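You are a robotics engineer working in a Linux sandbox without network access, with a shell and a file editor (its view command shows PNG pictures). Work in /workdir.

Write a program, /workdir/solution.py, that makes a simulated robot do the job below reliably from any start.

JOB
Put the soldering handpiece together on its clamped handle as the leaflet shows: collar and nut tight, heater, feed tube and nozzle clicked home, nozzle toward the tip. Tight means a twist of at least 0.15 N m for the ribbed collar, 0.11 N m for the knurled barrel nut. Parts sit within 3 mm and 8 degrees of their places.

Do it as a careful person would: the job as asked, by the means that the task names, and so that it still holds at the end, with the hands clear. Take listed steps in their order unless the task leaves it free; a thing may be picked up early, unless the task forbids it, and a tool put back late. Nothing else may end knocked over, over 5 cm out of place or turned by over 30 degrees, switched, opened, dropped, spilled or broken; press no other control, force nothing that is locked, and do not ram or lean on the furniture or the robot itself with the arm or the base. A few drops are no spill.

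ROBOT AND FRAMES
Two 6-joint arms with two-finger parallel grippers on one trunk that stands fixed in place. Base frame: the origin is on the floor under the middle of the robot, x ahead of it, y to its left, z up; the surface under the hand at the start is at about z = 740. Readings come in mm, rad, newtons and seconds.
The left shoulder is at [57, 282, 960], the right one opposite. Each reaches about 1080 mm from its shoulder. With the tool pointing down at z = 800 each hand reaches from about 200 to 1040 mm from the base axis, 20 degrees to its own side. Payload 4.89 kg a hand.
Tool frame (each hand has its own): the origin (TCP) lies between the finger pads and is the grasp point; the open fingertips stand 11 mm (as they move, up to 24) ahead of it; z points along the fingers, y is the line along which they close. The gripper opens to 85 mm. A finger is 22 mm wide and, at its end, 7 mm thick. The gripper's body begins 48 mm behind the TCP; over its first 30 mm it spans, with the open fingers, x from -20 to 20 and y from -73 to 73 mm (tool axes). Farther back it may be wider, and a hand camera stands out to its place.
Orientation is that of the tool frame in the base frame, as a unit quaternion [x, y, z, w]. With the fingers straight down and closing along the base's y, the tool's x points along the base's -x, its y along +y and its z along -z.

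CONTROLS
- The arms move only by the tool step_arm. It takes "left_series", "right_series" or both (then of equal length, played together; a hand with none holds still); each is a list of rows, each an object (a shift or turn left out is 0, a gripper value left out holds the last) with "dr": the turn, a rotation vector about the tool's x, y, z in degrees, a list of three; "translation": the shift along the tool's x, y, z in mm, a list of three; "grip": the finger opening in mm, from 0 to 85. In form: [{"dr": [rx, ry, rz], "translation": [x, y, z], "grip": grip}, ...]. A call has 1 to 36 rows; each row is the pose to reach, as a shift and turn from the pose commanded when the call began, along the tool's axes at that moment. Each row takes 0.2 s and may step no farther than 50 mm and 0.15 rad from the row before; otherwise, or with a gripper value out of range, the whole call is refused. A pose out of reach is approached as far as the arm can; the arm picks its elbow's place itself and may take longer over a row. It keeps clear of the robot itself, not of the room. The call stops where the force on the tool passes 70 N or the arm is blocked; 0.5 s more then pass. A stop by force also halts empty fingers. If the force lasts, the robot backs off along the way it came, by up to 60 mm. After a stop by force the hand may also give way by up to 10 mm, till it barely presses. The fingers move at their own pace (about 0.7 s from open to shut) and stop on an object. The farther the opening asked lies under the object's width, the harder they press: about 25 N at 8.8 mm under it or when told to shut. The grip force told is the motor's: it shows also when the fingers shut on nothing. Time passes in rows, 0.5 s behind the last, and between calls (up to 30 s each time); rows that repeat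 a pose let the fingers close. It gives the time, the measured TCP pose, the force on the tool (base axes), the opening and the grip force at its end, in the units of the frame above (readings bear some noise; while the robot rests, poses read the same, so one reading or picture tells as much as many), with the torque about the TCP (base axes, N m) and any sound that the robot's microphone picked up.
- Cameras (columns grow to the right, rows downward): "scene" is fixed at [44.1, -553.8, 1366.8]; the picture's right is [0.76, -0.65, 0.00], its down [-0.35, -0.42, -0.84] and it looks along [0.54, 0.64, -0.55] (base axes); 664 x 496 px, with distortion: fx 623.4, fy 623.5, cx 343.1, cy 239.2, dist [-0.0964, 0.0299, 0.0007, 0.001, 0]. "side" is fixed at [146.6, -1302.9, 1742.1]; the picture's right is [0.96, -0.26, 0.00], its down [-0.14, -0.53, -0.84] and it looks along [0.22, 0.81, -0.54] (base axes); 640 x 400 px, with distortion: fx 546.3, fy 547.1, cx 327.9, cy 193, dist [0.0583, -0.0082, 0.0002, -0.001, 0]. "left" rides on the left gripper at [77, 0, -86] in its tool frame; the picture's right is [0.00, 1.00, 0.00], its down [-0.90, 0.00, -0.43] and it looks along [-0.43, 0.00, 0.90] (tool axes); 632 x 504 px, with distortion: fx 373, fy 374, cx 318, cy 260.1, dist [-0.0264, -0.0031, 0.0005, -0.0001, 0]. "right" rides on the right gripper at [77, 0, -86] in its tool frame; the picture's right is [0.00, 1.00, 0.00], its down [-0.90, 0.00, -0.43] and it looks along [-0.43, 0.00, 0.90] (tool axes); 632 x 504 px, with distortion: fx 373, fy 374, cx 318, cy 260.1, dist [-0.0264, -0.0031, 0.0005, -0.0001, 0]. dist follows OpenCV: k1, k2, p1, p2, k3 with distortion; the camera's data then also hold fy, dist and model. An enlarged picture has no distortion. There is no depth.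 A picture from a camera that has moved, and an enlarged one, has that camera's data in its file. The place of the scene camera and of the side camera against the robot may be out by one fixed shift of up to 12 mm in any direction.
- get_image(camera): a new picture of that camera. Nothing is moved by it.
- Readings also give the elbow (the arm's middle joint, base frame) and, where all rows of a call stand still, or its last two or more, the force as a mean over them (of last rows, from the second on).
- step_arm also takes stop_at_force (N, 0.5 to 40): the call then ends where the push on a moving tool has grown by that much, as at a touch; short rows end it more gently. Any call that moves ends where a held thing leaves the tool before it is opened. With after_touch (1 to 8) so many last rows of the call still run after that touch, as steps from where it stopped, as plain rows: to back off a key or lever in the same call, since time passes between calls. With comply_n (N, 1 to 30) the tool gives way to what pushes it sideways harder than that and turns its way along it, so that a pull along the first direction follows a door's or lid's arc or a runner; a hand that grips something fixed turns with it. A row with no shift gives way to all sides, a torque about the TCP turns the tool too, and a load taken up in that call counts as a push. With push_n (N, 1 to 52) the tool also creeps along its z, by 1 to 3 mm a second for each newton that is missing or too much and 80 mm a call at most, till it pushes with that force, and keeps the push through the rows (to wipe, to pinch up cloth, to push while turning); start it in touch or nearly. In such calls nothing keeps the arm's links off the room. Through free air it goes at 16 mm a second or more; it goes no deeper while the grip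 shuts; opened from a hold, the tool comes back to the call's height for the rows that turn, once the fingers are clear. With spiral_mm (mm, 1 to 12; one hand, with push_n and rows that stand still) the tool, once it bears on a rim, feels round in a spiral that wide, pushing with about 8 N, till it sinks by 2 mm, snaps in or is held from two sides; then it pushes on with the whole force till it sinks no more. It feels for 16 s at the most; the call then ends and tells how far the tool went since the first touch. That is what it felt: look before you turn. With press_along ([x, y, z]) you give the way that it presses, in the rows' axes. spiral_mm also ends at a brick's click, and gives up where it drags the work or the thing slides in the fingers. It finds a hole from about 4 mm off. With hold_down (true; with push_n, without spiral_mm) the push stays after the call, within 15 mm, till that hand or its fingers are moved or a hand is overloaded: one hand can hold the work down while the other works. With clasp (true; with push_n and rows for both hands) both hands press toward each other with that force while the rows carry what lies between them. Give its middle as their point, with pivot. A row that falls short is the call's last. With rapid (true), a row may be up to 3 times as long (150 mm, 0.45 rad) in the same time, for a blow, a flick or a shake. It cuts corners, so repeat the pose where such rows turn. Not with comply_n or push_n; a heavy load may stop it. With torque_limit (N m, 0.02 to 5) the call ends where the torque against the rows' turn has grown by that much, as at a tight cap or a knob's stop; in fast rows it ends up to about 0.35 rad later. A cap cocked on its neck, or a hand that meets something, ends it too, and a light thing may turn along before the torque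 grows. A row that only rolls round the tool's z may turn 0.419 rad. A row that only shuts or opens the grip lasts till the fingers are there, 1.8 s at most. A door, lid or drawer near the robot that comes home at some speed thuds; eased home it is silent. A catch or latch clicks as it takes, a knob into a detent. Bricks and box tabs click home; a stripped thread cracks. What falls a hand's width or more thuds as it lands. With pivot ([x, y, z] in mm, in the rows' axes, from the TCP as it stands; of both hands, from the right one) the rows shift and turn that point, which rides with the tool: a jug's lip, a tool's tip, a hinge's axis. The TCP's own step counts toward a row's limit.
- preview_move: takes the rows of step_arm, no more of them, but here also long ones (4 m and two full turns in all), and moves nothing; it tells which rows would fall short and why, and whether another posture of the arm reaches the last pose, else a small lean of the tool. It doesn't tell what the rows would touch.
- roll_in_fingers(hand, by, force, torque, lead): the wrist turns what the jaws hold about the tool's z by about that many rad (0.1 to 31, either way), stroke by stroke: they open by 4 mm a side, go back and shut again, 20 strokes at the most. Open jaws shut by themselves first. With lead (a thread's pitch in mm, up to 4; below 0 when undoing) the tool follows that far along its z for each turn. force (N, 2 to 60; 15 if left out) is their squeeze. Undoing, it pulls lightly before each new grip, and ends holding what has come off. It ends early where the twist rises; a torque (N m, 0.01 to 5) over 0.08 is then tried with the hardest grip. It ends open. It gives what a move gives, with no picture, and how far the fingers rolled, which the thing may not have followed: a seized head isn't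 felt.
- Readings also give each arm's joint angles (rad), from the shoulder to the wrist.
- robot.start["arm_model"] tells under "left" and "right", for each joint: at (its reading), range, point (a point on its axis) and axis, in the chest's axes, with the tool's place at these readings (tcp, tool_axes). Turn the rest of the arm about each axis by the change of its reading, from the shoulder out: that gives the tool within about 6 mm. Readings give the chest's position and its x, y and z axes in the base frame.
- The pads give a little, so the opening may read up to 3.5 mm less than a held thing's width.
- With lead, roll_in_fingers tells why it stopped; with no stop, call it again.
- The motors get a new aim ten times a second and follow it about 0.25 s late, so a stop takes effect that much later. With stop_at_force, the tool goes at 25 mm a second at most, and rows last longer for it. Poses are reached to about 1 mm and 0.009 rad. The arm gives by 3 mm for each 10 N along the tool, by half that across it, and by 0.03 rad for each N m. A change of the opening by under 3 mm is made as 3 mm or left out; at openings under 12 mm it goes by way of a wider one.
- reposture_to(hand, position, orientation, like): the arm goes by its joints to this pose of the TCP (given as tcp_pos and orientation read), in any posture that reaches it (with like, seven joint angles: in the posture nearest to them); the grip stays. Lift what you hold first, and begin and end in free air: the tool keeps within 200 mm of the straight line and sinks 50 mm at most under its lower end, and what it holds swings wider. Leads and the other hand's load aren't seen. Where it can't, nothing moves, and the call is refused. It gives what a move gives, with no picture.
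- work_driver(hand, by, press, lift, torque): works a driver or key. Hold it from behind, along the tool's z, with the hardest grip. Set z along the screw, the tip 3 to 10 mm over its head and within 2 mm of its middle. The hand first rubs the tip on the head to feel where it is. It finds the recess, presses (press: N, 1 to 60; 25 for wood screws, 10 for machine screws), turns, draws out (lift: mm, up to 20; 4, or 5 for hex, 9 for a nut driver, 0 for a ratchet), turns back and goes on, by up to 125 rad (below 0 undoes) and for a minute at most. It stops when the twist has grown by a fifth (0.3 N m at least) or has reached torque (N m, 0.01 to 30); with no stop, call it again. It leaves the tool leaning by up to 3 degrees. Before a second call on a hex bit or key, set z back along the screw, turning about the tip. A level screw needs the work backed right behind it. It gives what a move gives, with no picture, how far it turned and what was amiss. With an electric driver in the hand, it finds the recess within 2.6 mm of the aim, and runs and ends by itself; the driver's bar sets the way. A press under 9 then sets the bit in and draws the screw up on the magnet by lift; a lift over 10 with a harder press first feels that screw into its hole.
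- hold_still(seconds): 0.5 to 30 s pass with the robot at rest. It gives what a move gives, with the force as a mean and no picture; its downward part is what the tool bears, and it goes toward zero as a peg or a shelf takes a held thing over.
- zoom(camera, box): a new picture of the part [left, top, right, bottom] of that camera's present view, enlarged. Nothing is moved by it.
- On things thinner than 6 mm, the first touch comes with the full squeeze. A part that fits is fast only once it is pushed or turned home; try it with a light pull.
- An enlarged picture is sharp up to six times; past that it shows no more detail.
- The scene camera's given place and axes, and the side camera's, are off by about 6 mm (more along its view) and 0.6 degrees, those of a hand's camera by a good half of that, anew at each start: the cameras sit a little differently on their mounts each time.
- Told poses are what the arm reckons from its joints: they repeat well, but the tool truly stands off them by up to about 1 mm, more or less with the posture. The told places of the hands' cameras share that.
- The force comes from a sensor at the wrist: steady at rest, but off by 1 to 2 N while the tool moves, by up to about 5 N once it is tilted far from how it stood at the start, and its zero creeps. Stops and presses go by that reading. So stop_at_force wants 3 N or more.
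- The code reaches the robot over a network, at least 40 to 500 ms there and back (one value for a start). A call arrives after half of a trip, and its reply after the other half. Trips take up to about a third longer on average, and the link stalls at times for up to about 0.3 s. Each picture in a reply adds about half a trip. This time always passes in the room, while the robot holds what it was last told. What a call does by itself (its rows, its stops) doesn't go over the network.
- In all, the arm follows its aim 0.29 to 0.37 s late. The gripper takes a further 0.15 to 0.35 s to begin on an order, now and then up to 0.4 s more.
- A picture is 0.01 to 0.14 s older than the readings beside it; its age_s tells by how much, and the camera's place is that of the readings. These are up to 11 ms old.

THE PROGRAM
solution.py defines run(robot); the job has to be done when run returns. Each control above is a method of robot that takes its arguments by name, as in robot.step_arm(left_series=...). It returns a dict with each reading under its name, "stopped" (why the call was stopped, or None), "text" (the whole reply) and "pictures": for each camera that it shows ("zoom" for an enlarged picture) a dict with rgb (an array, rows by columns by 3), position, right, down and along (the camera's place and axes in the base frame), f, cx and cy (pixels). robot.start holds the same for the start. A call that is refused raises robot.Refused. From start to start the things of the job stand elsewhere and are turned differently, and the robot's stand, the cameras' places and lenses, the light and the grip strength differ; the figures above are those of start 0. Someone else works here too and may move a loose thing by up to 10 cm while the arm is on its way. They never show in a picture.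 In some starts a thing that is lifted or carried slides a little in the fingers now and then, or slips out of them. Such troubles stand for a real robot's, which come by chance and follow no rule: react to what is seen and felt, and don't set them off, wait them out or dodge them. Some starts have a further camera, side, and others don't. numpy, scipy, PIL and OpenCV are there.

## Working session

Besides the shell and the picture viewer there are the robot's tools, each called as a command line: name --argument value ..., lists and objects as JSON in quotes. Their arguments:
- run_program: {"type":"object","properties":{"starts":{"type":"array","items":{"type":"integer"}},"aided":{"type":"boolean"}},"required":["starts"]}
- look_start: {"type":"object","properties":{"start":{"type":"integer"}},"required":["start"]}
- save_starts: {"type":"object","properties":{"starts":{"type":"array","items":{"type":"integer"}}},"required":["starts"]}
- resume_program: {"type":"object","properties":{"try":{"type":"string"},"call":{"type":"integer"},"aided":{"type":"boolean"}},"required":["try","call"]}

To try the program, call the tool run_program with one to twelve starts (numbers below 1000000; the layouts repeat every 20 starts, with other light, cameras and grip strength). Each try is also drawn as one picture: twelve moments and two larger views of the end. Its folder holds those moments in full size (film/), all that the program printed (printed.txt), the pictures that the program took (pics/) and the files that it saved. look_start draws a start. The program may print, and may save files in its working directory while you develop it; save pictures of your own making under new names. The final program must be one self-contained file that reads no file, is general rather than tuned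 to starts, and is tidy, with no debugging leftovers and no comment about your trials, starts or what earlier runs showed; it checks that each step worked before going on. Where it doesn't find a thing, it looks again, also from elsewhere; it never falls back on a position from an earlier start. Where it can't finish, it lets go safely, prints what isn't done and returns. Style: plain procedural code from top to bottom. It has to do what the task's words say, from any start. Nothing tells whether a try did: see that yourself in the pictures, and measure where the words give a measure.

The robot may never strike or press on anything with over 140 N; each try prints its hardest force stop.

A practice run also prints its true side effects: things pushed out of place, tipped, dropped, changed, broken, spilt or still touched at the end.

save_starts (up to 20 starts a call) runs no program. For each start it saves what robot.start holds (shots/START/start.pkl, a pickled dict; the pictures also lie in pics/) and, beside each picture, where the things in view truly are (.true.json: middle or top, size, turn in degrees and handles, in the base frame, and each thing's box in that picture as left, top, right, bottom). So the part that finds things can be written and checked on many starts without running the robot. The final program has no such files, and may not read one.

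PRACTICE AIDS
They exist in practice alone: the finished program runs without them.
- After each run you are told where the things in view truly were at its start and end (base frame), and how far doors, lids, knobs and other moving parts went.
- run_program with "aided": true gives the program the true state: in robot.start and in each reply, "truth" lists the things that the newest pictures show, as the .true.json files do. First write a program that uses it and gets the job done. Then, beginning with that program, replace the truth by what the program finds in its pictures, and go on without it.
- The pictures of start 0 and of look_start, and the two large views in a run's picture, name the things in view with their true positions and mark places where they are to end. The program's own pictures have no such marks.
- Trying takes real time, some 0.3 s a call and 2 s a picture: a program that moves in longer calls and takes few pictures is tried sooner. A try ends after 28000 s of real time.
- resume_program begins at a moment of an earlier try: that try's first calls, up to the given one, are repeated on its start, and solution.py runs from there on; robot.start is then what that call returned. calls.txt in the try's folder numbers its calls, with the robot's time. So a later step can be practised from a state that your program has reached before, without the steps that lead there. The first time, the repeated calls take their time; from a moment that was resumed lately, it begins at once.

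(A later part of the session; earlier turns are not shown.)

run_program --starts '[125,126,127,128,129,130,131,132,133,134,135,136]' --aided false

```text
start 125: the program ran to its end; ended at 1232 s after 476 calls; force stops 0; side effects: none; picture: runs/032_start125/film.png
truly, at the start (base frame, mm): feed bracket middle [761.0, -233.0, 744.0], turned 144.0 degrees; brass spacer middle [437.0, 183.0, 747.0], turned 98.0 degrees; soldering tip middle [600.0, 240.0, 776.0], turned 90.0 degrees; steel barrel middle [426.0, -35.0, 765.0], turned -154.0 degrees; ceramic heater middle [660.0, 240.0, 787.0], turned -90.0 degrees; ribbed collar middle [672.0, 74.0, 753.0], turned 163.0 degrees; knurled barrel nut middle [430.0, -224.0, 747.0], turned 116.0 degrees; feed tube middle [675.0, -100.0, 780.0], turned -90.0 degrees; bent nozzle middle [666.0, -160.0, 772.0], turned 0.0 degrees; blue-sleeved lead middle [687.0, -359.0, 760.0]; purple-sleeved lead middle [687.0, -405.0, 760.0]; red-sleeved lead middle [687.0, -450.0, 760.0]; orange-sleeved lead middle [687.0, -313.0, 760.0]; blue-banded potentiometer middle [579.0, -359.0, 761.0], turned -90.0 degrees; purple-banded potentiometer middle [579.0, -405.0, 761.0], turned -90.0 degrees; green-sleeved lead middle [687.0, -497.0, 760.0]
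truly, at the end (base frame, mm): feed bracket middle [611.0, 19.0, 856.0], turned -89.0 degrees; brass spacer middle [610.0, 30.0, 899.0], turned 70.0 degrees; soldering tip middle [610.0, 30.0, 935.0], turned 61.0 degrees; steel barrel middle [610.0, 30.0, 917.0], turned -104.0 degrees; ceramic heater middle [610.0, 30.0, 895.0], turned -120.0 degrees; ribbed collar middle [610.0, 30.0, 876.0], turned -154.0 degrees; knurled barrel nut middle [610.0, 30.0, 892.0], turned 152.0 degrees; feed tube middle [611.0, 2.0, 884.0], turned -45.0 degrees; bent nozzle middle [611.0, 11.0, 932.0], turned -90.0 degrees; orange-banded potentiometer middle [579.0, -313.0, 761.0], turned -90.0 degrees; blue-banded potentiometer middle [579.0, -359.0, 761.0], turned -90.0 degrees; purple-banded potentiometer middle [579.0, -405.0, 761.0], turned -90.0 degrees; red-banded potentiometer middle [579.0, -451.0, 761.0], turned -90.0 degrees; green-banded potentiometer middle [579.0, -497.0, 761.0], turned -90.0 degrees; orange-sleeved lead middle [687.0, -313.0, 760.0]; blue-sleeved lead middle [687.0, -359.0, 760.0]
Setback: the bracket is no longer where it was.
The handpiece is assembled.

start 126: the program ran to its end; ended at 1115 s after 473 calls; force stops 0; side effects: none; picture: runs/032_start126/film.png
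truly, at the start (base frame, mm): feed bracket middle [676.0, 73.0, 744.0], turned 97.0 degrees; brass spacer middle [423.0, -73.0, 747.0], turned 48.0 degrees; soldering tip middle [550.0, 240.0, 776.0], turned 90.0 degrees; steel barrel middle [709.0, 131.0, 765.0], turned -118.0 degrees; ceramic heater middle [610.0, 240.0, 787.0], turned -90.0 degrees; ribbed collar middle [366.0, 0.0, 753.0], turned -105.0 degrees; knurled barrel nut middle [638.0, -244.0, 747.0], turned -106.0 degrees; feed tube middle [625.0, -100.0, 780.0], turned -90.0 degrees; bent nozzle middle [616.0, -160.0, 772.0], turned 0.0 degrees; orange-sleeved lead middle [637.0, -313.0, 760.0]; orange-banded potentiometer middle [529.0, -313.0, 761.0], turned -90.0 degrees; blue-sleeved lead middle [637.0, -359.0, 760.0]; blue-banded potentiometer middle [529.0, -359.0, 761.0], turned -90.0 degrees; purple-sleeved lead middle [637.0, -405.0, 760.0]; purple-banded potentiometer middle [529.0, -405.0, 761.0], turned -90.0 degrees; three-way plug middle [740.0, -317.0, 745.0], turned -90.0 degrees
truly, at the end (base frame, mm): feed bracket middle [560.0, 18.0, 856.0], turned -91.0 degrees; brass spacer middle [560.0, 30.0, 899.0], turned 81.0 degrees; soldering tip middle [560.0, 30.0, 935.0], turned 57.0 degrees; steel barrel middle [560.0, 30.0, 917.0], turned -95.0 degrees; ceramic heater middle [560.0, 30.0, 895.0], turned -126.0 degrees; ribbed collar middle [560.0, 30.0, 876.0], turned 153.0 degrees; knurled barrel nut middle [560.0, 30.0, 892.0], turned -101.0 degrees; feed tube middle [559.0, 2.0, 884.0], turned -59.0 degrees; bent nozzle middle [559.0, 10.0, 932.0], turned -89.0 degrees; orange-banded potentiometer middle [529.0, -313.0, 761.0], turned -90.0 degrees; blue-banded potentiometer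 middle [529.0, -359.0, 761.0], turned -90.0 degrees; purple-banded potentiometer middle [529.0, -405.0, 761.0], turned -90.0 degrees; red-banded potentiometer middle [529.0, -451.0, 761.0], turned -90.0 degrees; green-banded potentiometer middle [529.0, -497.0, 761.0], turned -90.0 degrees; orange-sleeved lead middle [637.0, -313.0, 760.0]; blue-sleeved lead middle [637.0, -359.0, 760.0]
The handpiece is assembled.

start 127: the program ran to its end; ended at 1153 s after 498 calls; force stops 0; side effects: none; picture: runs/032_start127/film.png
truly, at the start (base frame, mm): feed bracket middle [654.0, 9.0, 744.0], turned 171.0 degrees; brass spacer middle [462.0, 161.0, 747.0], turned -26.0 degrees; soldering tip middle [550.0, 240.0, 776.0], turned 90.0 degrees; steel barrel middle [337.0, -26.0, 765.0], turned -162.0 degrees; ceramic heater middle [610.0, 240.0, 787.0], turned -90.0 degrees; ribbed collar middle [568.0, -58.0, 753.0], turned 38.0 degrees; knurled barrel nut middle [681.0, 85.0, 747.0], turned -147.0 degrees; feed tube middle [625.0, -100.0, 780.0], turned -90.0 degrees; bent nozzle middle [616.0, -160.0, 772.0], turned 0.0 degrees; tub of rivets middle [871.0, 409.0, 769.0], turned -77.0 degrees; leaflet middle [833.0, 88.0, 873.0], turned -93.0 degrees; orange-banded potentiometer middle [529.0, -313.0, 761.0], turned -90.0 degrees; tub of springs middle [875.0, 477.0, 769.0], turned -90.0 degrees; orange-sleeved lead middle [637.0, -313.0, 760.0]; blue-banded potentiometer middle [529.0, -359.0, 761.0], turned -90.0 degrees; blue-sleeved lead middle [637.0, -359.0, 760.0]
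truly, at the end (base frame, mm): feed bracket middle [560.0, 19.0, 856.0], turned -89.0 degrees; brass spacer middle [560.0, 30.0, 899.0], turned 22.0 degrees; soldering tip middle [560.0, 30.0, 935.0], turned 63.0 degrees; steel barrel middle [560.0, 30.0, 917.0], turned -119.0 degrees; ceramic heater middle [560.0, 30.0, 895.0], turned -143.0 degrees; ribbed collar middle [560.0, 30.0, 876.0], turned 177.0 degrees; knurled barrel nut middle [560.0, 30.0, 892.0], turned -96.0 degrees; feed tube middle [561.0, 2.0, 884.0], turned -50.0 degrees; bent nozzle middle [561.0, 11.0, 932.0], turned -91.0 degrees; orange-banded potentiometer middle [529.0, -313.0, 761.0], turned -90.0 degrees; blue-banded potentiometer middle [529.0, -359.0, 761.0], turned -90.0 degrees; purple-banded potentiometer middle [529.0, -405.0, 761.0], turned -90.0 degrees; red-banded potentiometer middle [529.0, -451.0, 761.0], turned -90.0 degrees; green-banded potentiometer middle [529.0, -497.0, 761.0], turned -90.0 degrees; orange-sleeved lead middle [637.0, -313.0, 760.0]; blue-sleeved lead middle [637.0, -359.0, 760.0]
Setback: the bracket slipped out of the fingers.
Setback: the nozzle and its place are not seen clearly.
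The handpiece is assembled.

start 128: the program ran to its end; ended at 5156 s after 1554 calls; force stops 0; side effects: none; picture: runs/032_start128/film.png
truly, at the start (base frame, mm): feed bracket middle [546.0, -38.0, 744.0], turned 129.0 degrees; brass spacer middle [570.0, -99.0, 747.0], turned 131.0 degrees; soldering tip middle [600.0, 340.0, 776.0], turned 90.0 degrees; steel barrel middle [638.0, 215.0, 751.0], turned -4.0 degrees; ceramic heater middle [660.0, 340.0, 787.0], turned -90.0 degrees; ribbed collar middle [710.0, 84.0, 753.0], turned -63.0 degrees; knurled barrel nut middle [443.0, 154.0, 747.0], turned -144.0 degrees; feed tube middle [675.0, 0.0, 780.0], turned -90.0 degrees; bent nozzle middle [666.0, -60.0, 772.0], turned 0.0 degrees; orange-banded potentiometer middle [579.0, -213.0, 761.0], turned -90.0 degrees; orange-sleeved lead middle [687.0, -213.0, 760.0]; blue-banded potentiometer middle [579.0, -259.0, 761.0], turned -90.0 degrees; blue-sleeved lead middle [687.0, -259.0, 760.0]; purple-banded potentiometer middle [579.0, -305.0, 761.0], turned -90.0 degrees; purple-sleeved lead middle [687.0, -305.0, 760.0]; red-banded potentiometer middle [579.0, -351.0, 761.0], turned -90.0 degrees
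truly, at the end (base frame, mm): feed bracket middle [610.0, 119.0, 856.0], turned -90.0 degrees; brass spacer middle [610.0, 130.0, 899.0], turned -150.0 degrees; soldering tip middle [610.0, 130.0, 935.0], turned -30.0 degrees; steel barrel middle [470.0, 69.0, 747.0], turned 44.0 degrees; ceramic heater middle [610.0, 130.0, 895.0], turned -106.0 degrees; ribbed collar middle [610.0, 130.0, 876.0], turned 167.0 degrees; knurled barrel nut middle [443.0, 154.0, 747.0], turned -144.0 degrees; feed tube middle [675.0, 0.0, 780.0], turned -90.0 degrees; bent nozzle middle [666.0, -60.0, 772.0], turned 0.0 degrees; red-banded potentiometer middle [579.0, -351.0, 761.0], turned -90.0 degrees; purple-banded potentiometer middle [579.0, -305.0, 761.0], turned -90.0 degrees; green-banded potentiometer middle [579.0, -397.0, 761.0], turned -90.0 degrees; blue-banded potentiometer middle [579.0, -259.0, 761.0], turned -90.0 degrees; orange-banded potentiometer middle [579.0, -213.0, 761.0], turned -90.0 degrees; red-sleeved lead middle [687.0, -350.0, 760.0]; purple-sleeved lead middle [687.0, -305.0, 760.0]
Setback: the barrel caught on its way down.
Setback: the barrel caught on its way down.
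Setback: the barrel caught on its way down.
Setback: the barrel caught on its way down.
Setback: the barrel caught on its way down.
Setback: the barrel caught on its way down.
Setback: the barrel caught on its way down.
Setback: the barrel caught on its way down.
Setback: the barrel caught on its way down.
Setback: the barrel caught on its way down.
Setback: the barrel caught on its way down.
Setback: the barrel caught on its way down.
Setback: the barrel caught on its way down.
Setback: the barrel caught on its way down.
Setback: the barrel caught on its way down.
Setback: the barrel and its place are not seen clearly.
Setback: the barrel caught on its way down.
Setback: the barrel caught on its way down.
Setback: the barrel caught on its way down.
Setback: the barrel caught on its way down.
Setback: the barrel caught on its way down.
Setback: the barrel caught on its way down.
Setback: the barrel caught on its way down.
Setback: the barrel caught on its way down.
Setback: the barrel caught on its way down.
Setback: the barrel caught on its way down.
Setback: the barrel caught on its way down.
Giving up: the barrel could not be fitted.
Not done: barrel, nut, tube, nozzle.

start 129: the program ran to its end; ended at 1089 s after 415 calls; force stops 0; side effects: none; picture: runs/032_start129/film.png
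truly, at the start (base frame, mm): feed bracket middle [556.0, -209.0, 744.0], turned -29.0 degrees; brass spacer middle [496.0, -51.0, 747.0], turned 45.0 degrees; soldering tip middle [550.0, 240.0, 776.0], turned 90.0 degrees; steel barrel middle [430.0, -52.0, 765.0], turned 5.0 degrees; ceramic heater middle [610.0, 240.0, 787.0], turned -90.0 degrees; ribbed collar middle [641.0, 108.0, 753.0], turned -56.0 degrees; knurled barrel nut middle [487.0, -140.0, 747.0], turned -14.0 degrees; feed tube middle [625.0, -100.0, 780.0], turned -90.0 degrees; bent nozzle middle [616.0, -160.0, 772.0], turned 0.0 degrees; orange-banded potentiometer middle [529.0, -313.0, 761.0], turned -90.0 degrees; blue-banded potentiometer middle [529.0, -359.0, 761.0], turned -90.0 degrees; orange-sleeved lead middle [637.0, -313.0, 760.0]; blue-sleeved lead middle [637.0, -359.0, 760.0]; purple-banded potentiometer middle [529.0, -405.0, 761.0], turned -90.0 degrees; purple-sleeved lead middle [637.0, -405.0, 760.0]; red-banded potentiometer middle [529.0, -451.0, 761.0], turned -90.0 degrees
truly, at the end (base frame, mm): feed bracket middle [560.0, 18.0, 856.0], turned -89.0 degrees; brass spacer middle [560.0, 30.0, 899.0], turned 90.0 degrees; soldering tip middle [560.0, 30.0, 935.0], turned 61.0 degrees; steel barrel middle [560.0, 30.0, 917.0], turned 51.0 degrees; ceramic heater middle [560.0, 30.0, 895.0], turned -131.0 degrees; ribbed collar middle [560.0, 30.0, 876.0], turned 89.0 degrees; knurled barrel nut middle [560.0, 30.0, 892.0], turned 16.0 degrees; feed tube middle [560.0, 1.0, 884.0], turned -45.0 degrees; bent nozzle middle [560.0, 10.0, 932.0], turned -90.0 degrees; orange-banded potentiometer middle [529.0, -313.0, 761.0], turned -90.0 degrees; blue-banded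 potentiometer middle [529.0, -359.0, 761.0], turned -90.0 degrees; purple-banded potentiometer middle [529.0, -405.0, 761.0], turned -90.0 degrees; red-banded potentiometer middle [529.0, -451.0, 761.0], turned -90.0 degrees; green-banded potentiometer middle [529.0, -497.0, 761.0], turned -90.0 degrees; orange-sleeved lead middle [637.0, -313.0, 760.0]; blue-sleeved lead middle [637.0, -359.0, 760.0]
The handpiece is assembled.

start 130: the program ran to its end; ended at 922 s after 383 calls; force stops 0; side effects: none; picture: runs/032_start130/film.png
truly, at the start (base frame, mm): feed bracket middle [499.0, -9.0, 744.0], turned 114.0 degrees; brass spacer middle [529.0, 359.0, 747.0], turned -151.0 degrees; soldering tip middle [650.0, 340.0, 776.0], turned 90.0 degrees; steel barrel middle [756.0, 178.0, 765.0], turned -76.0 degrees; ceramic heater middle [710.0, 340.0, 787.0], turned -90.0 degrees; ribbed collar middle [786.0, 73.0, 753.0], turned -43.0 degrees; knurled barrel nut middle [549.0, 168.0, 747.0], turned 82.0 degrees; feed tube middle [725.0, 0.0, 780.0], turned -90.0 degrees; bent nozzle middle [716.0, -60.0, 772.0], turned 0.0 degrees; orange-banded potentiometer middle [629.0, -213.0, 761.0], turned -90.0 degrees; blue-banded potentiometer middle [629.0, -259.0, 761.0], turned -90.0 degrees; orange-sleeved lead middle [737.0, -213.0, 760.0]; purple-banded potentiometer middle [629.0, -305.0, 761.0], turned -90.0 degrees; blue-sleeved lead middle [737.0, -259.0, 760.0]; red-banded potentiometer middle [629.0, -351.0, 761.0], turned -90.0 degrees; purple-sleeved lead middle [737.0, -305.0, 760.0]
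truly, at the end (base frame, mm): feed bracket middle [660.0, 118.0, 856.0], turned -91.0 degrees; brass spacer middle [660.0, 130.0, 899.0], turned -167.0 degrees; soldering tip middle [660.0, 130.0, 935.0], turned 75.0 degrees; steel barrel middle [660.0, 130.0, 917.0], turned -87.0 degrees; ceramic heater middle [660.0, 130.0, 895.0], turned -105.0 degrees; ribbed collar middle [660.0, 130.0, 876.0], turned -133.0 degrees; knurled barrel nut middle [660.0, 130.0, 892.0], turned 70.0 degrees; feed tube middle [660.0, 101.0, 884.0], turned -46.0 degrees; bent nozzle middle [660.0, 110.0, 932.0], turned -89.0 degrees; red-banded potentiometer middle [629.0, -351.0, 761.0], turned -90.0 degrees; purple-banded potentiometer middle [629.0, -305.0, 761.0], turned -90.0 degrees; green-banded potentiometer middle [629.0, -397.0, 761.0], turned -90.0 degrees; blue-banded potentiometer middle [629.0, -259.0, 761.0], turned -90.0 degrees; orange-banded potentiometer middle [629.0, -213.0, 761.0], turned -90.0 degrees
The handpiece is assembled.

start 131: the program ran to its end; ended at 1000 s after 402 calls; force stops 0; side effects: none; picture: runs/032_start131/film.png
truly, at the start (base frame, mm): feed bracket middle [529.0, -138.0, 744.0], turned -57.0 degrees; brass spacer middle [776.0, 250.0, 747.0], turned -90.0 degrees; soldering tip middle [650.0, 290.0, 776.0], turned 90.0 degrees; steel barrel middle [642.0, -69.0, 765.0], turned 69.0 degrees; ceramic heater middle [710.0, 290.0, 787.0], turned -90.0 degrees; ribbed collar middle [819.0, -1.0, 753.0], turned 43.0 degrees; knurled barrel nut middle [575.0, 119.0, 747.0], turned -46.0 degrees; feed tube middle [725.0, -50.0, 780.0], turned -90.0 degrees; bent nozzle middle [716.0, -110.0, 772.0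], turned 0.0 degrees; orange-banded potentiometer middle [629.0, -263.0, 761.0], turned -90.0 degrees; blue-banded potentiometer middle [629.0, -309.0, 761.0], turned -90.0 degrees; orange-sleeved lead middle [737.0, -263.0, 760.0]; purple-banded potentiometer middle [629.0, -355.0, 761.0], turned -90.0 degrees
truly, at the end (base frame, mm): feed bracket middle [661.0, 68.0, 856.0], turned -89.0 degrees; brass spacer middle [660.0, 80.0, 899.0], turned -106.0 degrees; soldering tip middle [660.0, 80.0, 935.0], turned 74.0 degrees; steel barrel middle [660.0, 80.0, 917.0], turned 57.0 degrees; ceramic heater middle [660.0, 80.0, 895.0], turned -105.0 degrees; ribbed collar middle [660.0, 80.0, 876.0], turned 136.0 degrees; knurled barrel nut middle [660.0, 80.0, 892.0], turned -75.0 degrees; feed tube middle [661.0, 52.0, 884.0], turned -30.0 degrees; bent nozzle middle [661.0, 60.0, 932.0], turned -91.0 degrees; blue-banded potentiometer middle [629.0, -309.0, 761.0], turned -90.0 degrees; purple-banded potentiometer middle [629.0, -355.0, 761.0], turned -90.0 degrees; orange-banded potentiometer middle [629.0, -263.0, 761.0], turned -90.0 degrees; green-banded potentiometer middle [629.0, -447.0, 761.0], turned -90.0 degrees
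The handpiece is assembled.

start 132: the program ran to its end; ended at 965 s after 403 calls; force stops 0; side effects: none; picture: runs/032_start132/film.png
truly, at the start (base frame, mm): feed bracket middle [709.0, -113.0, 744.0], turned 87.0 degrees; brass spacer middle [595.0, 19.0, 755.0], turned -17.0 degrees; soldering tip middle [550.0, 240.0, 776.0], turned 90.0 degrees; steel barrel middle [707.0, -8.0, 765.0], turned 145.0 degrees; ceramic heater middle [610.0, 240.0, 787.0], turned -90.0 degrees; ribbed collar middle [497.0, 51.0, 753.0], turned 81.0 degrees; knurled barrel nut middle [515.0, -41.0, 747.0], turned 95.0 degrees; feed tube middle [625.0, -100.0, 780.0], turned -90.0 degrees; bent nozzle middle [616.0, -160.0, 772.0], turned 0.0 degrees; orange-sleeved lead middle [637.0, -313.0, 760.0]; orange-banded potentiometer middle [529.0, -313.0, 761.0], turned -90.0 degrees; blue-sleeved lead middle [637.0, -359.0, 760.0]; blue-banded potentiometer middle [529.0, -359.0, 761.0], turned -90.0 degrees; purple-sleeved lead middle [637.0, -405.0, 760.0]; three-way plug middle [740.0, -317.0, 745.0], turned -90.0 degrees; purple-banded potentiometer middle [529.0, -405.0, 761.0], turned -90.0 degrees
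truly, at the end (base frame, mm): feed bracket middle [560.0, 18.0, 856.0], turned -89.0 degrees; brass spacer middle [560.0, 30.0, 899.0], turned -160.0 degrees; soldering tip middle [560.0, 30.0, 935.0], turned 61.0 degrees; steel barrel middle [560.0, 30.0, 917.0], turned 153.0 degrees; ceramic heater middle [560.0, 30.0, 895.0], turned -120.0 degrees; ribbed collar middle [560.0, 30.0, 876.0], turned 128.0 degrees; knurled barrel nut middle [560.0, 30.0, 892.0], turned 90.0 degrees; feed tube middle [560.0, 2.0, 884.0], turned -44.0 degrees; bent nozzle middle [561.0, 10.0, 932.0], turned -90.0 degrees; orange-banded potentiometer middle [529.0, -313.0, 761.0], turned -90.0 degrees; blue-banded potentiometer middle [529.0, -359.0, 761.0], turned -90.0 degrees; purple-banded potentiometer middle [529.0, -405.0, 761.0], turned -90.0 degrees; red-banded potentiometer middle [529.0, -451.0, 761.0], turned -90.0 degrees; green-banded potentiometer middle [529.0, -497.0, 761.0], turned -90.0 degrees; orange-sleeved lead middle [637.0, -313.0, 760.0]; blue-sleeved lead middle [637.0, -359.0, 760.0]
The handpiece is assembled.

start 133: the program ran to its end; ended at 1549 s after 610 calls; force stops 0; side effects: none; picture: runs/032_start133/film.png
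truly, at the start (base frame, mm): feed bracket middle [689.0, 36.0, 744.0], turned 124.0 degrees; brass spacer middle [411.0, -28.0, 747.0], turned 52.0 degrees; soldering tip middle [550.0, 240.0, 776.0], turned 90.0 degrees; steel barrel middle [513.0, -67.0, 765.0], turned -5.0 degrees; ceramic heater middle [610.0, 240.0, 787.0], turned -90.0 degrees; ribbed collar middle [684.0, -20.0, 753.0], turned 78.0 degrees; knurled barrel nut middle [550.0, -155.0, 747.0], turned 63.0 degrees; feed tube middle [625.0, -100.0, 780.0], turned -90.0 degrees; bent nozzle middle [616.0, -160.0, 772.0], turned 0.0 degrees; orange-banded potentiometer middle [529.0, -313.0, 761.0], turned -90.0 degrees; orange-sleeved lead middle [637.0, -313.0, 760.0]; blue-banded potentiometer middle [529.0, -359.0, 761.0], turned -90.0 degrees; blue-sleeved lead middle [637.0, -359.0, 760.0]; purple-banded potentiometer middle [529.0, -405.0, 761.0], turned -90.0 degrees; purple-sleeved lead middle [637.0, -405.0, 760.0]; leaflet middle [832.0, 88.0, 873.0], turned -90.0 degrees
truly, at the end (base frame, mm): feed bracket middle [560.0, 18.0, 856.0], turned -89.0 degrees; soldering tip middle [560.0, 30.0, 935.0], turned 60.0 degrees; steel barrel middle [560.0, 30.0, 917.0], turned 51.0 degrees; ceramic heater middle [560.0, 30.0, 895.0], turned -120.0 degrees; ribbed collar middle [560.0, 30.0, 876.0], turned 122.0 degrees; knurled barrel nut middle [560.0, 30.0, 892.0], turned 102.0 degrees; feed tube middle [560.0, 2.0, 884.0], turned -43.0 degrees; bent nozzle middle [560.0, 10.0, 932.0], turned -87.0 degrees; orange-banded potentiometer middle [529.0, -313.0, 761.0], turned -90.0 degrees; blue-banded potentiometer middle [529.0, -359.0, 761.0], turned -90.0 degrees; purple-banded potentiometer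 middle [529.0, -405.0, 761.0], turned -90.0 degrees; red-banded potentiometer middle [529.0, -451.0, 761.0], turned -90.0 degrees; green-banded potentiometer middle [529.0, -497.0, 761.0], turned -90.0 degrees; orange-sleeved lead middle [637.0, -313.0, 760.0]; blue-sleeved lead middle [637.0, -359.0, 760.0]; purple-sleeved lead middle [637.0, -405.0, 760.0]
Setback: the bracket slipped out of the fingers.
Setback: the nozzle slipped out of the fingers.
The handpiece is assembled.

start 134: the program ran to its end; ended at 995 s after 412 calls; force stops 0; side effects: none; picture: runs/032_start134/film.png
truly, at the start (base frame, mm): feed bracket middle [667.0, -32.0, 744.0], turned 36.0 degrees; brass spacer middle [455.0, 329.0, 747.0], turned -78.0 degrees; soldering tip middle [550.0, 240.0, 776.0], turned 90.0 degrees; steel barrel middle [719.0, 315.0, 765.0], turned -45.0 degrees; ceramic heater middle [610.0, 240.0, 787.0], turned -90.0 degrees; ribbed collar middle [329.0, -25.0, 753.0], turned 131.0 degrees; knurled barrel nut middle [489.0, -51.0, 747.0], turned 86.0 degrees; feed tube middle [625.0, -100.0, 780.0], turned -90.0 degrees; bent nozzle middle [616.0, -160.0, 772.0], turned 0.0 degrees; orange-banded potentiometer middle [529.0, -313.0, 761.0], turned -90.0 degrees; orange-sleeved lead middle [637.0, -313.0, 760.0]; blue-banded potentiometer middle [529.0, -359.0, 761.0], turned -90.0 degrees; blue-sleeved lead middle [637.0, -359.0, 760.0]; purple-banded potentiometer middle [529.0, -405.0, 761.0], turned -90.0 degrees; purple-sleeved lead middle [637.0, -405.0, 760.0]; red-banded potentiometer middle [529.0, -451.0, 761.0], turned -90.0 degrees
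truly, at the end (base frame, mm): feed bracket middle [560.0, 18.0, 856.0], turned -89.0 degrees; brass spacer middle [560.0, 30.0, 899.0], turned -102.0 degrees; soldering tip middle [560.0, 30.0, 935.0], turned 62.0 degrees; steel barrel middle [560.0, 30.0, 917.0], turned -71.0 degrees; ceramic heater middle [560.0, 30.0, 895.0], turned -121.0 degrees; ribbed collar middle [560.0, 30.0, 876.0], turned 45.0 degrees; knurled barrel nut middle [560.0, 30.0, 892.0], turned 133.0 degrees; feed tube middle [560.0, 2.0, 884.0], turned -44.0 degrees; bent nozzle middle [560.0, 10.0, 932.0], turned -92.0 degrees; orange-banded potentiometer middle [529.0, -313.0, 761.0], turned -90.0 degrees; blue-banded potentiometer middle [529.0, -359.0, 761.0], turned -90.0 degrees; purple-banded potentiometer middle [529.0, -405.0, 761.0], turned -90.0 degrees; red-banded potentiometer middle [529.0, -451.0, 761.0], turned -90.0 degrees; green-banded potentiometer middle [529.0, -497.0, 761.0], turned -90.0 degrees; orange-sleeved lead middle [637.0, -313.0, 760.0]; blue-sleeved lead middle [637.0, -359.0, 760.0]
Setback: the nozzle and its place are not seen clearly.
The handpiece is assembled.

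start 135: the program ran to its end; ended at 1004 s after 391 calls; force stops 0; side effects: none; picture: runs/032_start135/film.png
truly, at the start (base frame, mm): feed bracket middle [331.0, 65.0, 744.0], turned -78.0 degrees; brass spacer middle [503.0, -146.0, 747.0], turned 137.0 degrees; soldering tip middle [550.0, 240.0, 776.0], turned 90.0 degrees; steel barrel middle [636.0, -43.0, 765.0], turned 159.0 degrees; ceramic heater middle [610.0, 240.0, 787.0], turned -90.0 degrees; ribbed collar middle [705.0, -222.0, 753.0], turned -74.0 degrees; knurled barrel nut middle [385.0, -142.0, 747.0], turned 102.0 degrees; feed tube middle [625.0, -100.0, 780.0], turned -90.0 degrees; bent nozzle middle [616.0, -160.0, 772.0], turned 0.0 degrees; orange-banded potentiometer middle [529.0, -313.0, 761.0], turned -90.0 degrees; orange-sleeved lead middle [637.0, -313.0, 760.0]; blue-banded potentiometer middle [529.0, -359.0, 761.0], turned -90.0 degrees; blue-sleeved lead middle [637.0, -359.0, 760.0]; purple-banded potentiometer middle [529.0, -405.0, 761.0], turned -90.0 degrees; purple-sleeved lead middle [637.0, -405.0, 760.0]; tub of rivets middle [871.0, 409.0, 769.0], turned -77.0 degrees
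truly, at the end (base frame, mm): feed bracket middle [560.0, 18.0, 856.0], turned -89.0 degrees; brass spacer middle [560.0, 30.0, 899.0], turned -174.0 degrees; soldering tip middle [560.0, 30.0, 935.0], turned 62.0 degrees; steel barrel middle [560.0, 30.0, 917.0], turned 165.0 degrees; ceramic heater middle [560.0, 30.0, 895.0], turned -119.0 degrees; ribbed collar middle [560.0, 30.0, 876.0], turned -178.0 degrees; knurled barrel nut middle [560.0, 30.0, 892.0], turned 154.0 degrees; feed tube middle [561.0, 1.0, 884.0], turned -44.0 degrees; bent nozzle middle [561.0, 10.0, 932.0], turned -90.0 degrees; orange-banded potentiometer middle [529.0, -313.0, 761.0], turned -90.0 degrees; blue-banded potentiometer middle [529.0, -359.0, 761.0], turned -90.0 degrees; purple-banded potentiometer middle [529.0, -405.0, 761.0], turned -90.0 degrees; red-banded potentiometer middle [529.0, -451.0, 761.0], turned -90.0 degrees; green-banded potentiometer middle [529.0, -497.0, 761.0], turned -90.0 degrees; orange-sleeved lead middle [637.0, -313.0, 760.0]; blue-sleeved lead middle [637.0, -359.0, 760.0]
The handpiece is assembled.

start 136: the program ran to its end; ended at 1084 s after 384 calls; force stops 0; side effects: none; picture: runs/032_start136/film.png
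truly, at the start (base frame, mm): feed bracket middle [640.0, 76.0, 744.0], turned -112.0 degrees; brass spacer middle [431.0, 160.0, 747.0], turned 86.0 degrees; soldering tip middle [550.0, 290.0, 776.0], turned 90.0 degrees; steel barrel middle [554.0, 229.0, 773.0], turned -51.0 degrees; ceramic heater middle [610.0, 290.0, 787.0], turned -90.0 degrees; ribbed collar middle [436.0, -74.0, 753.0], turned 90.0 degrees; knurled barrel nut middle [417.0, 27.0, 747.0], turned -128.0 degrees; feed tube middle [625.0, -50.0, 780.0], turned -90.0 degrees; bent nozzle middle [616.0, -110.0, 772.0], turned 0.0 degrees; orange-banded potentiometer middle [529.0, -263.0, 761.0], turned -90.0 degrees; orange-sleeved lead middle [637.0, -263.0, 760.0]; blue-banded potentiometer middle [529.0, -309.0, 761.0], turned -90.0 degrees; blue-sleeved lead middle [637.0, -309.0, 760.0]; leaflet middle [841.0, -9.0, 873.0], turned -98.0 degrees; purple-banded potentiometer middle [529.0, -355.0, 761.0], turned -90.0 degrees; purple-sleeved lead middle [637.0, -355.0, 760.0]
truly, at the end (base frame, mm): feed bracket middle [560.0, 69.0, 856.0], turned -89.0 degrees; brass spacer middle [560.0, 80.0, 899.0], turned 151.0 degrees; soldering tip middle [560.0, 80.0, 935.0], turned 75.0 degrees; steel barrel middle [560.0, 80.0, 917.0], turned -65.0 degrees; ceramic heater middle [560.0, 80.0, 895.0], turned -105.0 degrees; ribbed collar middle [560.0, 80.0, 876.0], turned -167.0 degrees; knurled barrel nut middle [560.0, 80.0, 892.0], turned -57.0 degrees; feed tube middle [560.0, 52.0, 884.0], turned -30.0 degrees; bent nozzle middle [560.0, 61.0, 932.0], turned -88.0 degrees; blue-banded potentiometer middle [529.0, -309.0, 761.0], turned -90.0 degrees; purple-banded potentiometer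 middle [529.0, -355.0, 761.0], turned -90.0 degrees; orange-banded potentiometer middle [529.0, -263.0, 761.0], turned -90.0 degrees; red-banded potentiometer middle [529.0, -401.0, 761.0], turned -90.0 degrees; green-banded potentiometer middle [529.0, -447.0, 761.0], turned -90.0 degrees; blue-sleeved lead middle [637.0, -309.0, 760.0]; purple-sleeved lead middle [637.0, -355.0, 760.0]
The handpiece is assembled.
```

```bash
cd /workdir; d=runs/032_start128; ls $d; wc -l $d/calls.txt; ls $d/pics | wc -l; grep -n 'roll_in\|stopped' $d/calls.txt | head -5; sed -n 225,330p $d/calls.txt | cut -c1-150; for s in 125 126 130 133 128; do stat -c '%y %n' runs/032_start$s/film.png; done; grep -h 'barrel' runs/028_start108/log.txt | grep -v '^gauge\|^align' | cut -c1-150 | head -30
```

```text
calls.txt
film
film.png
pics
printed.txt
solution.py
1554 runs/032_start128/calls.txt
756
292:292 777.6 s roll_in_fingers
294:294 819.1 s roll_in_fingers
296:296 834.4 s roll_in_fingers
225 573.7 s step_arm
226 578.5 s step_arm
227 579.8 s step_arm
228 580.1 s zoom
229 580.5 s zoom
230 584.5 s step_arm
231 584.7 s zoom
232 585.1 s zoom
233 589.7 s step_arm
234 593.2 s step_arm
235 595.5 s step_arm
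236 596.9 s step_arm
237 597.1 s zoom
238 597.5 s zoom
239 602.5 s step_arm
240 604.5 s step_arm
241 606.1 s step_arm
242 607.8 s step_arm
243 609.4 s step_arm
244 610.9 s step_arm
245 612.4 s step_arm
246 612.7 s zoom
247 620.6 s step_arm
248 625.4 s step_arm
249 625.7 s zoom
250 627.3 s step_arm
251 628.5 s step_arm
252 630.4 s step_arm
253 632.8 s step_arm
254 634.3 s step_arm
255 635.9 s step_arm
256 641.5 s step_arm
257 643.7 s step_arm
258 645.8 s step_arm
259 647.3 s step_arm
260 649.1 s step_arm
261 650.7 s step_arm
262 652.8 s step_arm
263 654.0 s step_arm
264 657.7 s step_arm
265 658.0 s zoom
266 659.8 s step_arm
267 662.0 s step_arm
268 664.4 s step_arm
269 666.0 s step_arm
270 667.5 s step_arm
271 674.7 s step_arm
272 677.7 s step_arm
273 682.6 s step_arm
274 683.9 s step_arm
275 684.2 s zoom
276 684.6 s zoom
277 687.8 s step_arm
278 688.0 s zoom
279 688.5 s zoom
280 693.2 s step_arm
281 700.4 s step_arm
282 701.9 s step_arm
283 703.7 s step_arm
284 705.2 s step_arm
285 706.8 s step_arm
286 709.3 s step_arm
287 710.7 s step_arm
288 710.9 s zoom
289 715.5 s step_arm
290 719.2 s step_arm
291 723.1 s step_arm
292 777.6 s roll_in_fingers
293 778.8 s step_arm
294 819.1 s roll_in_fingers
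295 821.1 s step_arm
296 834.4 s roll_in_fingers
297 835.6 s step_arm
298 837.2 s step_arm
299 838.7 s step_arm
300 842.9 s step_arm
301 844.2 s step_arm
302 844.5 s zoom
303 852.2 s step_arm
304 856.9 s step_arm
305 857.2 s zoom
306 858.6 s step_arm
307 859.8 s step_arm
308 862.2 s step_arm
309 864.0 s step_arm
310 865.5 s step_arm
311 870.7 s step_arm
312 873.6 s step_arm
313 877.6 s step_arm
314 879.0 s step_arm
315 879.2 s zoom
316 879.6 s zoom
317 882.3 s step_arm
318 882.6 s zoom
319 883.0 s zoom
320 887.5 s step_arm
321 892.1 s step_arm
322 893.6 s step_arm
323 895.4 s step_arm
324 896.9 s step_arm
325 898.3 s step_arm
326 900.3 s step_arm
327 901.7 s step_arm
328 902.0 s zoom
329 907.0 s step_arm
330 910.5 s step_arm
1970-01-01 00:00:00.000000000 +0000 runs/032_start125/film.png
1970-01-01 00:00:00.000000000 +0000 runs/032_start126/film.png
1970-01-01 00:00:00.000000000 +0000 runs/032_start130/film.png
1970-01-01 00:00:00.000000000 +0000 runs/032_start133/film.png
1970-01-01 00:00:00.000000000 +0000 runs/032_start128/film.png
       barrel [676.     2.   772.34] tilt 0 0.46 [ 0.62 -0.63  0.07  0.    0.   -0.15]
       barrel [646.   122.   772.34] tilt 0 0.45 [-0.99 -1.78 -0.45  0.    0.    0.  ]
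       barrel [660.   348.   772.34] tilt 0 0.48 [ 1.1  -0.99  0.92 -0.    0.   -0.  ]
       barrel [640.   206.   764.34] tilt 0 0.33 [-0.05 -1.27 -0.37  0.   -0.    0.  ]
       barrel [636.   212.   746.57] tilt 92 0.60 [ 1.04 -0.46 -1.42  2.01 -0.04 -1.79]
       barrel [636.   212.   746.57] tilt 92 0.61 [ 1.47 -1.01 -1.01 -3.62 -0.39 -7.37]
       barrel [636.   212.   746.57] tilt 92 0.57 [ 2.41  1.2  -0.33  3.   -0.36  0.19]
       barrel [632.   212.   746.57] tilt 92 0.56 [2.19 0.99 1.61 1.25 0.02 0.86]
       barrel [632.   212.   746.57] tilt 92 0.52 [ 1.1  -0.13  2.53  1.27  0.15  0.16]
       barrel [632.   212.   746.57] tilt 92 0.46 [ 1.23  0.13  0.9  -2.23  0.31 -0.92]
       barrel [688.   -10.   772.34] tilt 180 0.42 [-0.49  0.18  0.17  0.   -0.   -0.01]
       barrel [688.    -6.   754.57] tilt 92 0.47 [-0.01  0.58 -2.4  -0.86  0.    0.4 ]
       barrel [688.    -6.   754.57] tilt 92 0.45 [-0.15 -0.77  0.42 -0.02  0.03 -5.83]
       barrel [688.    -6.   754.57] tilt 92 0.30 [ 0.15 -0.3   0.49  0.59 -0.07 -0.56]
       barrel [688.    -6.   754.57] tilt 92 0.45 [-0.37 -0.64  0.11 -1.89  0.04 -0.66]
       barrel [688.    -6.   754.57] tilt 92 0.32 [-0.4  -0.37  0.03 -0.86 -0.13 -2.23]
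       barrel [688.    -6.   754.57] tilt 92 0.36 [ 1.01 -0.34  0.48 -0.1   0.04  0.49]
       barrel [644.   124.   772.34] tilt 180 0.53 [-0.8  -1.52  0.11  0.    0.    0.08]
       barrel [637.47 213.79 750.35] tilt 83 0.78 [ 0.23  0.7  -0.95  1.21  4.61  1.07]
       barrel [637.8  214.46 749.05] tilt 97 0.67 [0.12 0.47 0.58 0.88 3.07 0.62]
       barrel [637.8  214.19 748.64] tilt 96 0.66 [-0.16  0.26  2.61  0.92  0.01 -0.06]
       barrel [637.8  214.19 750.76] tilt 82 0.79 [-0.11  0.36 -1.28  0.21  4.63  1.13]
       barrel [637.47 214.12 748.65] tilt 97 0.50 [ 0.41 -0.11 -0.88 -0.44  0.08 -0.97]
       barrel [637.93 213.52 750.17] tilt 100 0.60 [ 0.07  1.1   0.2   0.59 -0.03  0.19]
       barrel [637.69 214.55 750.79] tilt 99 0.67 [ 0.56  0.3  -0.    0.41  1.38  0.42]
found barrel 0.79 [637.69 214.55 750.79] tilt 81
way barrel fit left 1.9 slant 21 60 [19.08  0.   30.38] 27 24 over 0 spin 0
confirm barrel 0.71 [ 0.78 -0.47  0.07]
enter barrel False depth 12.5
sunk barrel 1.0
```

```bash
cd /workdir && d=runs/032_start128; sed -n 345,440p $d/calls.txt | awk '{printf "%s:%s ", $1, substr($4,1,4)}'; echo; ls $d/pics | grep png | sort -n | awk -F_ '$1>=345 && $1<=440' | tr '\n' ' '; ls $d/pics | grep png | sort -n | tail -3
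```

```text
345:zoom 346:step 347:step 348:step 349:step 350:step 351:step 352:step 353:zoom 354:step 355:step 356:zoom 357:step 358:zoom 359:zoom 360:zoom 361:step 362:step 363:step 364:step 365:get_ 366:zoom 367:zoom 368:zoom 369:zoom 370:zoom 371:zoom 372:zoom 373:zoom 374:zoom 375:get_ 376:zoom 377:zoom 378:zoom 379:zoom 380:zoom 381:zoom 382:zoom 383:zoom 384:zoom 385:step 386:step 387:step 388:get_ 389:zoom 390:zoom 391:zoom 392:zoom 393:zoom 394:zoom 395:zoom 396:zoom 397:zoom 398:get_ 399:zoom 400:zoom 401:zoom 402:zoom 403:zoom 404:zoom 405:zoom 406:zoom 407:zoom 408:step 409:step 410:step 411:step 412:zoom 413:step 414:zoom 415:step 416:zoom 417:step 418:step 419:zoom 420:step 421:step 422:step 423:step 424:step 425:step 426:step 427:step 428:step 429:step 430:step 431:step 432:step 433:zoom 434:step 435:step 436:step 437:step 438:step 439:step 440:step 
346_zoom.png 349_zoom.png 360_zoom.png 361_zoom.png 363_zoom.png 364_zoom.png 373_zoom.png 377_zoom.png 387_zoom.png 388_zoom.png 390_zoom.png 391_zoom.png 399_zoom.png 403_zoom.png 405_zoom.png 406_zoom.png 407_zoom.png 412_left.png 413_zoom.png 414_zoom.png 415_zoom.png 416_zoom.png 417_zoom.png 418_zoom.png 419_zoom.png 420_zoom.png 421_zoom.png 422_right.png 423_zoom.png 424_zoom.png 425_zoom.png 426_zoom.png 427_zoom.png 428_zoom.png 429_zoom.png 430_zoom.png 431_zoom.png 435_left.png 436_zoom.png 437_zoom.png 438_zoom.png 439_zoom.png 440_zoom.png 1584_zoom.png
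1586_zoom.png
1587_zoom.png
```

```bash
cd /workdir && cat > tmp/m128.py <<'EOF'
import cv2,numpy as np,glob,sys,os
d='runs/032_start128/pics/'
a,b=int(sys.argv[1]),int(sys.argv[2]); ims=[]
fs=sorted(glob.glob(d+'*_zoom.png'),key=lambda f:int(os.path.basename(f).split('_')[0]))
for f in fs:
    n=int(os.path.basename(f).split('_')[0])
    if a<=n<=b and not (412<=n<=455):
        im=cv2.resize(cv2.imread(f)[::-1,::-1],(316,252),interpolation=cv2.INTER_AREA); im=(255*(im/255.)**.75).astype(np.uint8).copy()
        cv2.putText(im,str(n),(4,16),0,.55,(0,255,255),2); ims.append(im)
ims=ims[:25]
while len(ims)%5: ims.append(ims[0]*0)
cv2.imwrite('tmp/m.png',np.vstack([np.hstack(ims[i:i+5]) for i in range(0,len(ims),5)]))
EOF
python3 tmp/m128.py 387 545
```

```text
(no output)
```

View /workdir/tmp/m.png

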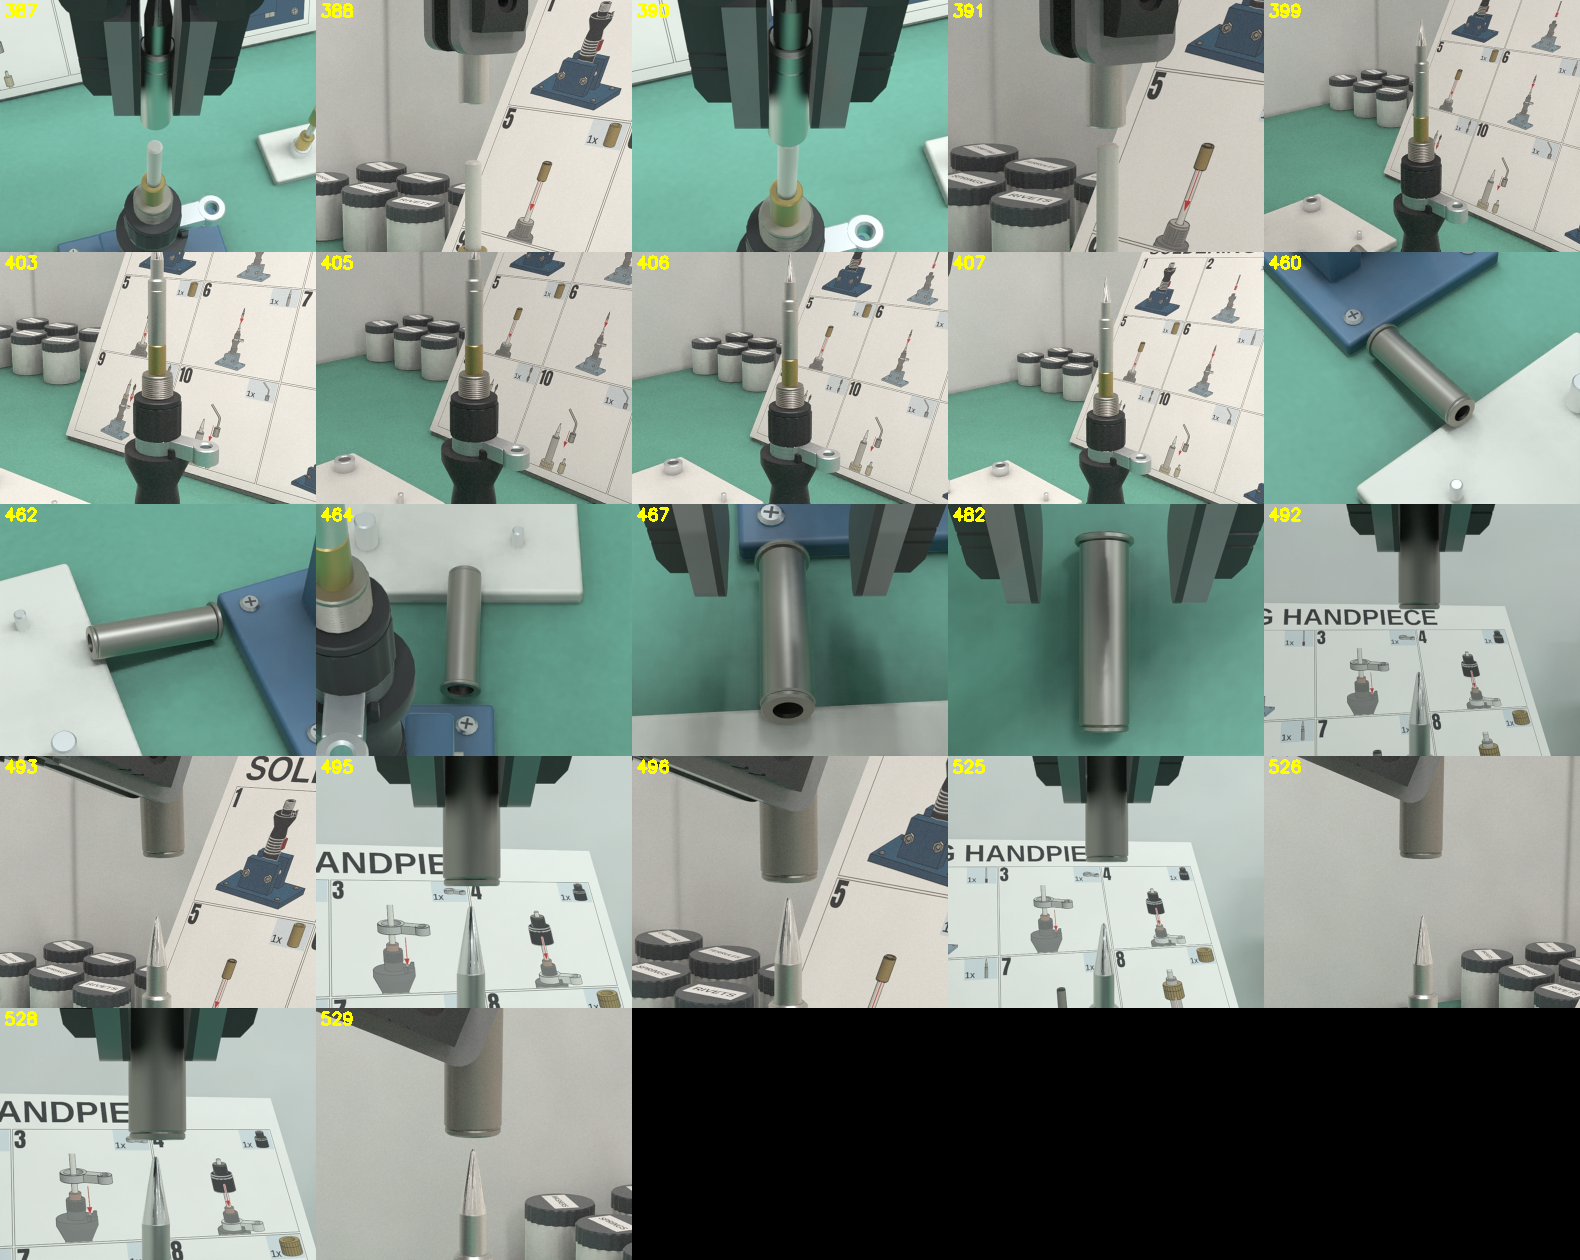

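```bash
cd /workdir && python3 - <<'EOF'
import cv2,numpy as np
d='runs/032_start128/pics/'
a=cv2.imread(d+'529_zoom.png')[::-1,::-1][170:330,220:420]; b=cv2.imread(d+'460_zoom.png')[::-1,::-1][230:390,300:500]; c=cv2.imread(d+'482_zoom.png')[::-1,::-1][344:504,210:410]
cv2.imwrite('tmp/m.png',cv2.resize(np.hstack([a,b,c]),None,fx=2.6,fy=2.6,interpolation=cv2.INTER_CUBIC))
EOF
cat > tmp/r1.py <<'EOF'
exec(open('/workdir/dev.py').read())
import re,sys
# all scrutinies of barrels in old logs
for log in sorted(glob.glob('runs/02[0-9]_*/log.txt')):
    t=open(log).read()
    for m in re.finditer(r'found barrel (\S+) \[(.*?)\] tilt (\d+)',t):
        if int(m[3])>20: print(log,m[1],m[2],m[3],[os.path.basename(f)[1:4] for f in sorted(glob.glob(os.path.dirname(log)+'/d*_round.jpg'))])
EOF
./py tmp/r1.py
```

```text
runs/020_start88/log.txt 0.66 637.68 214.28 748.63 88 []
runs/023_start91/log.txt 0.82 654.67 -37.68 747.07 91 ['101', '101', '102', '108', '108', '109', '182', '184', '186', '290', '292', '294', '427', '429', '431', '554', '556', '558', '721', '723', '725', '876', '878', '880', '947', '949', '951']
runs/023_start98/log.txt 0.85 770.27  97.71 746.57 92 ['178', '180', '182', '277', '279', '281', '461', '463', '465', '569', '571', '573', '674', '676', '678', '861', '863', '865', '977', '979', '981']
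runs/028_start108/log.txt 0.79 637.69 214.55 750.79 81 ['081', '083', '085', '352', '354', '356']
```

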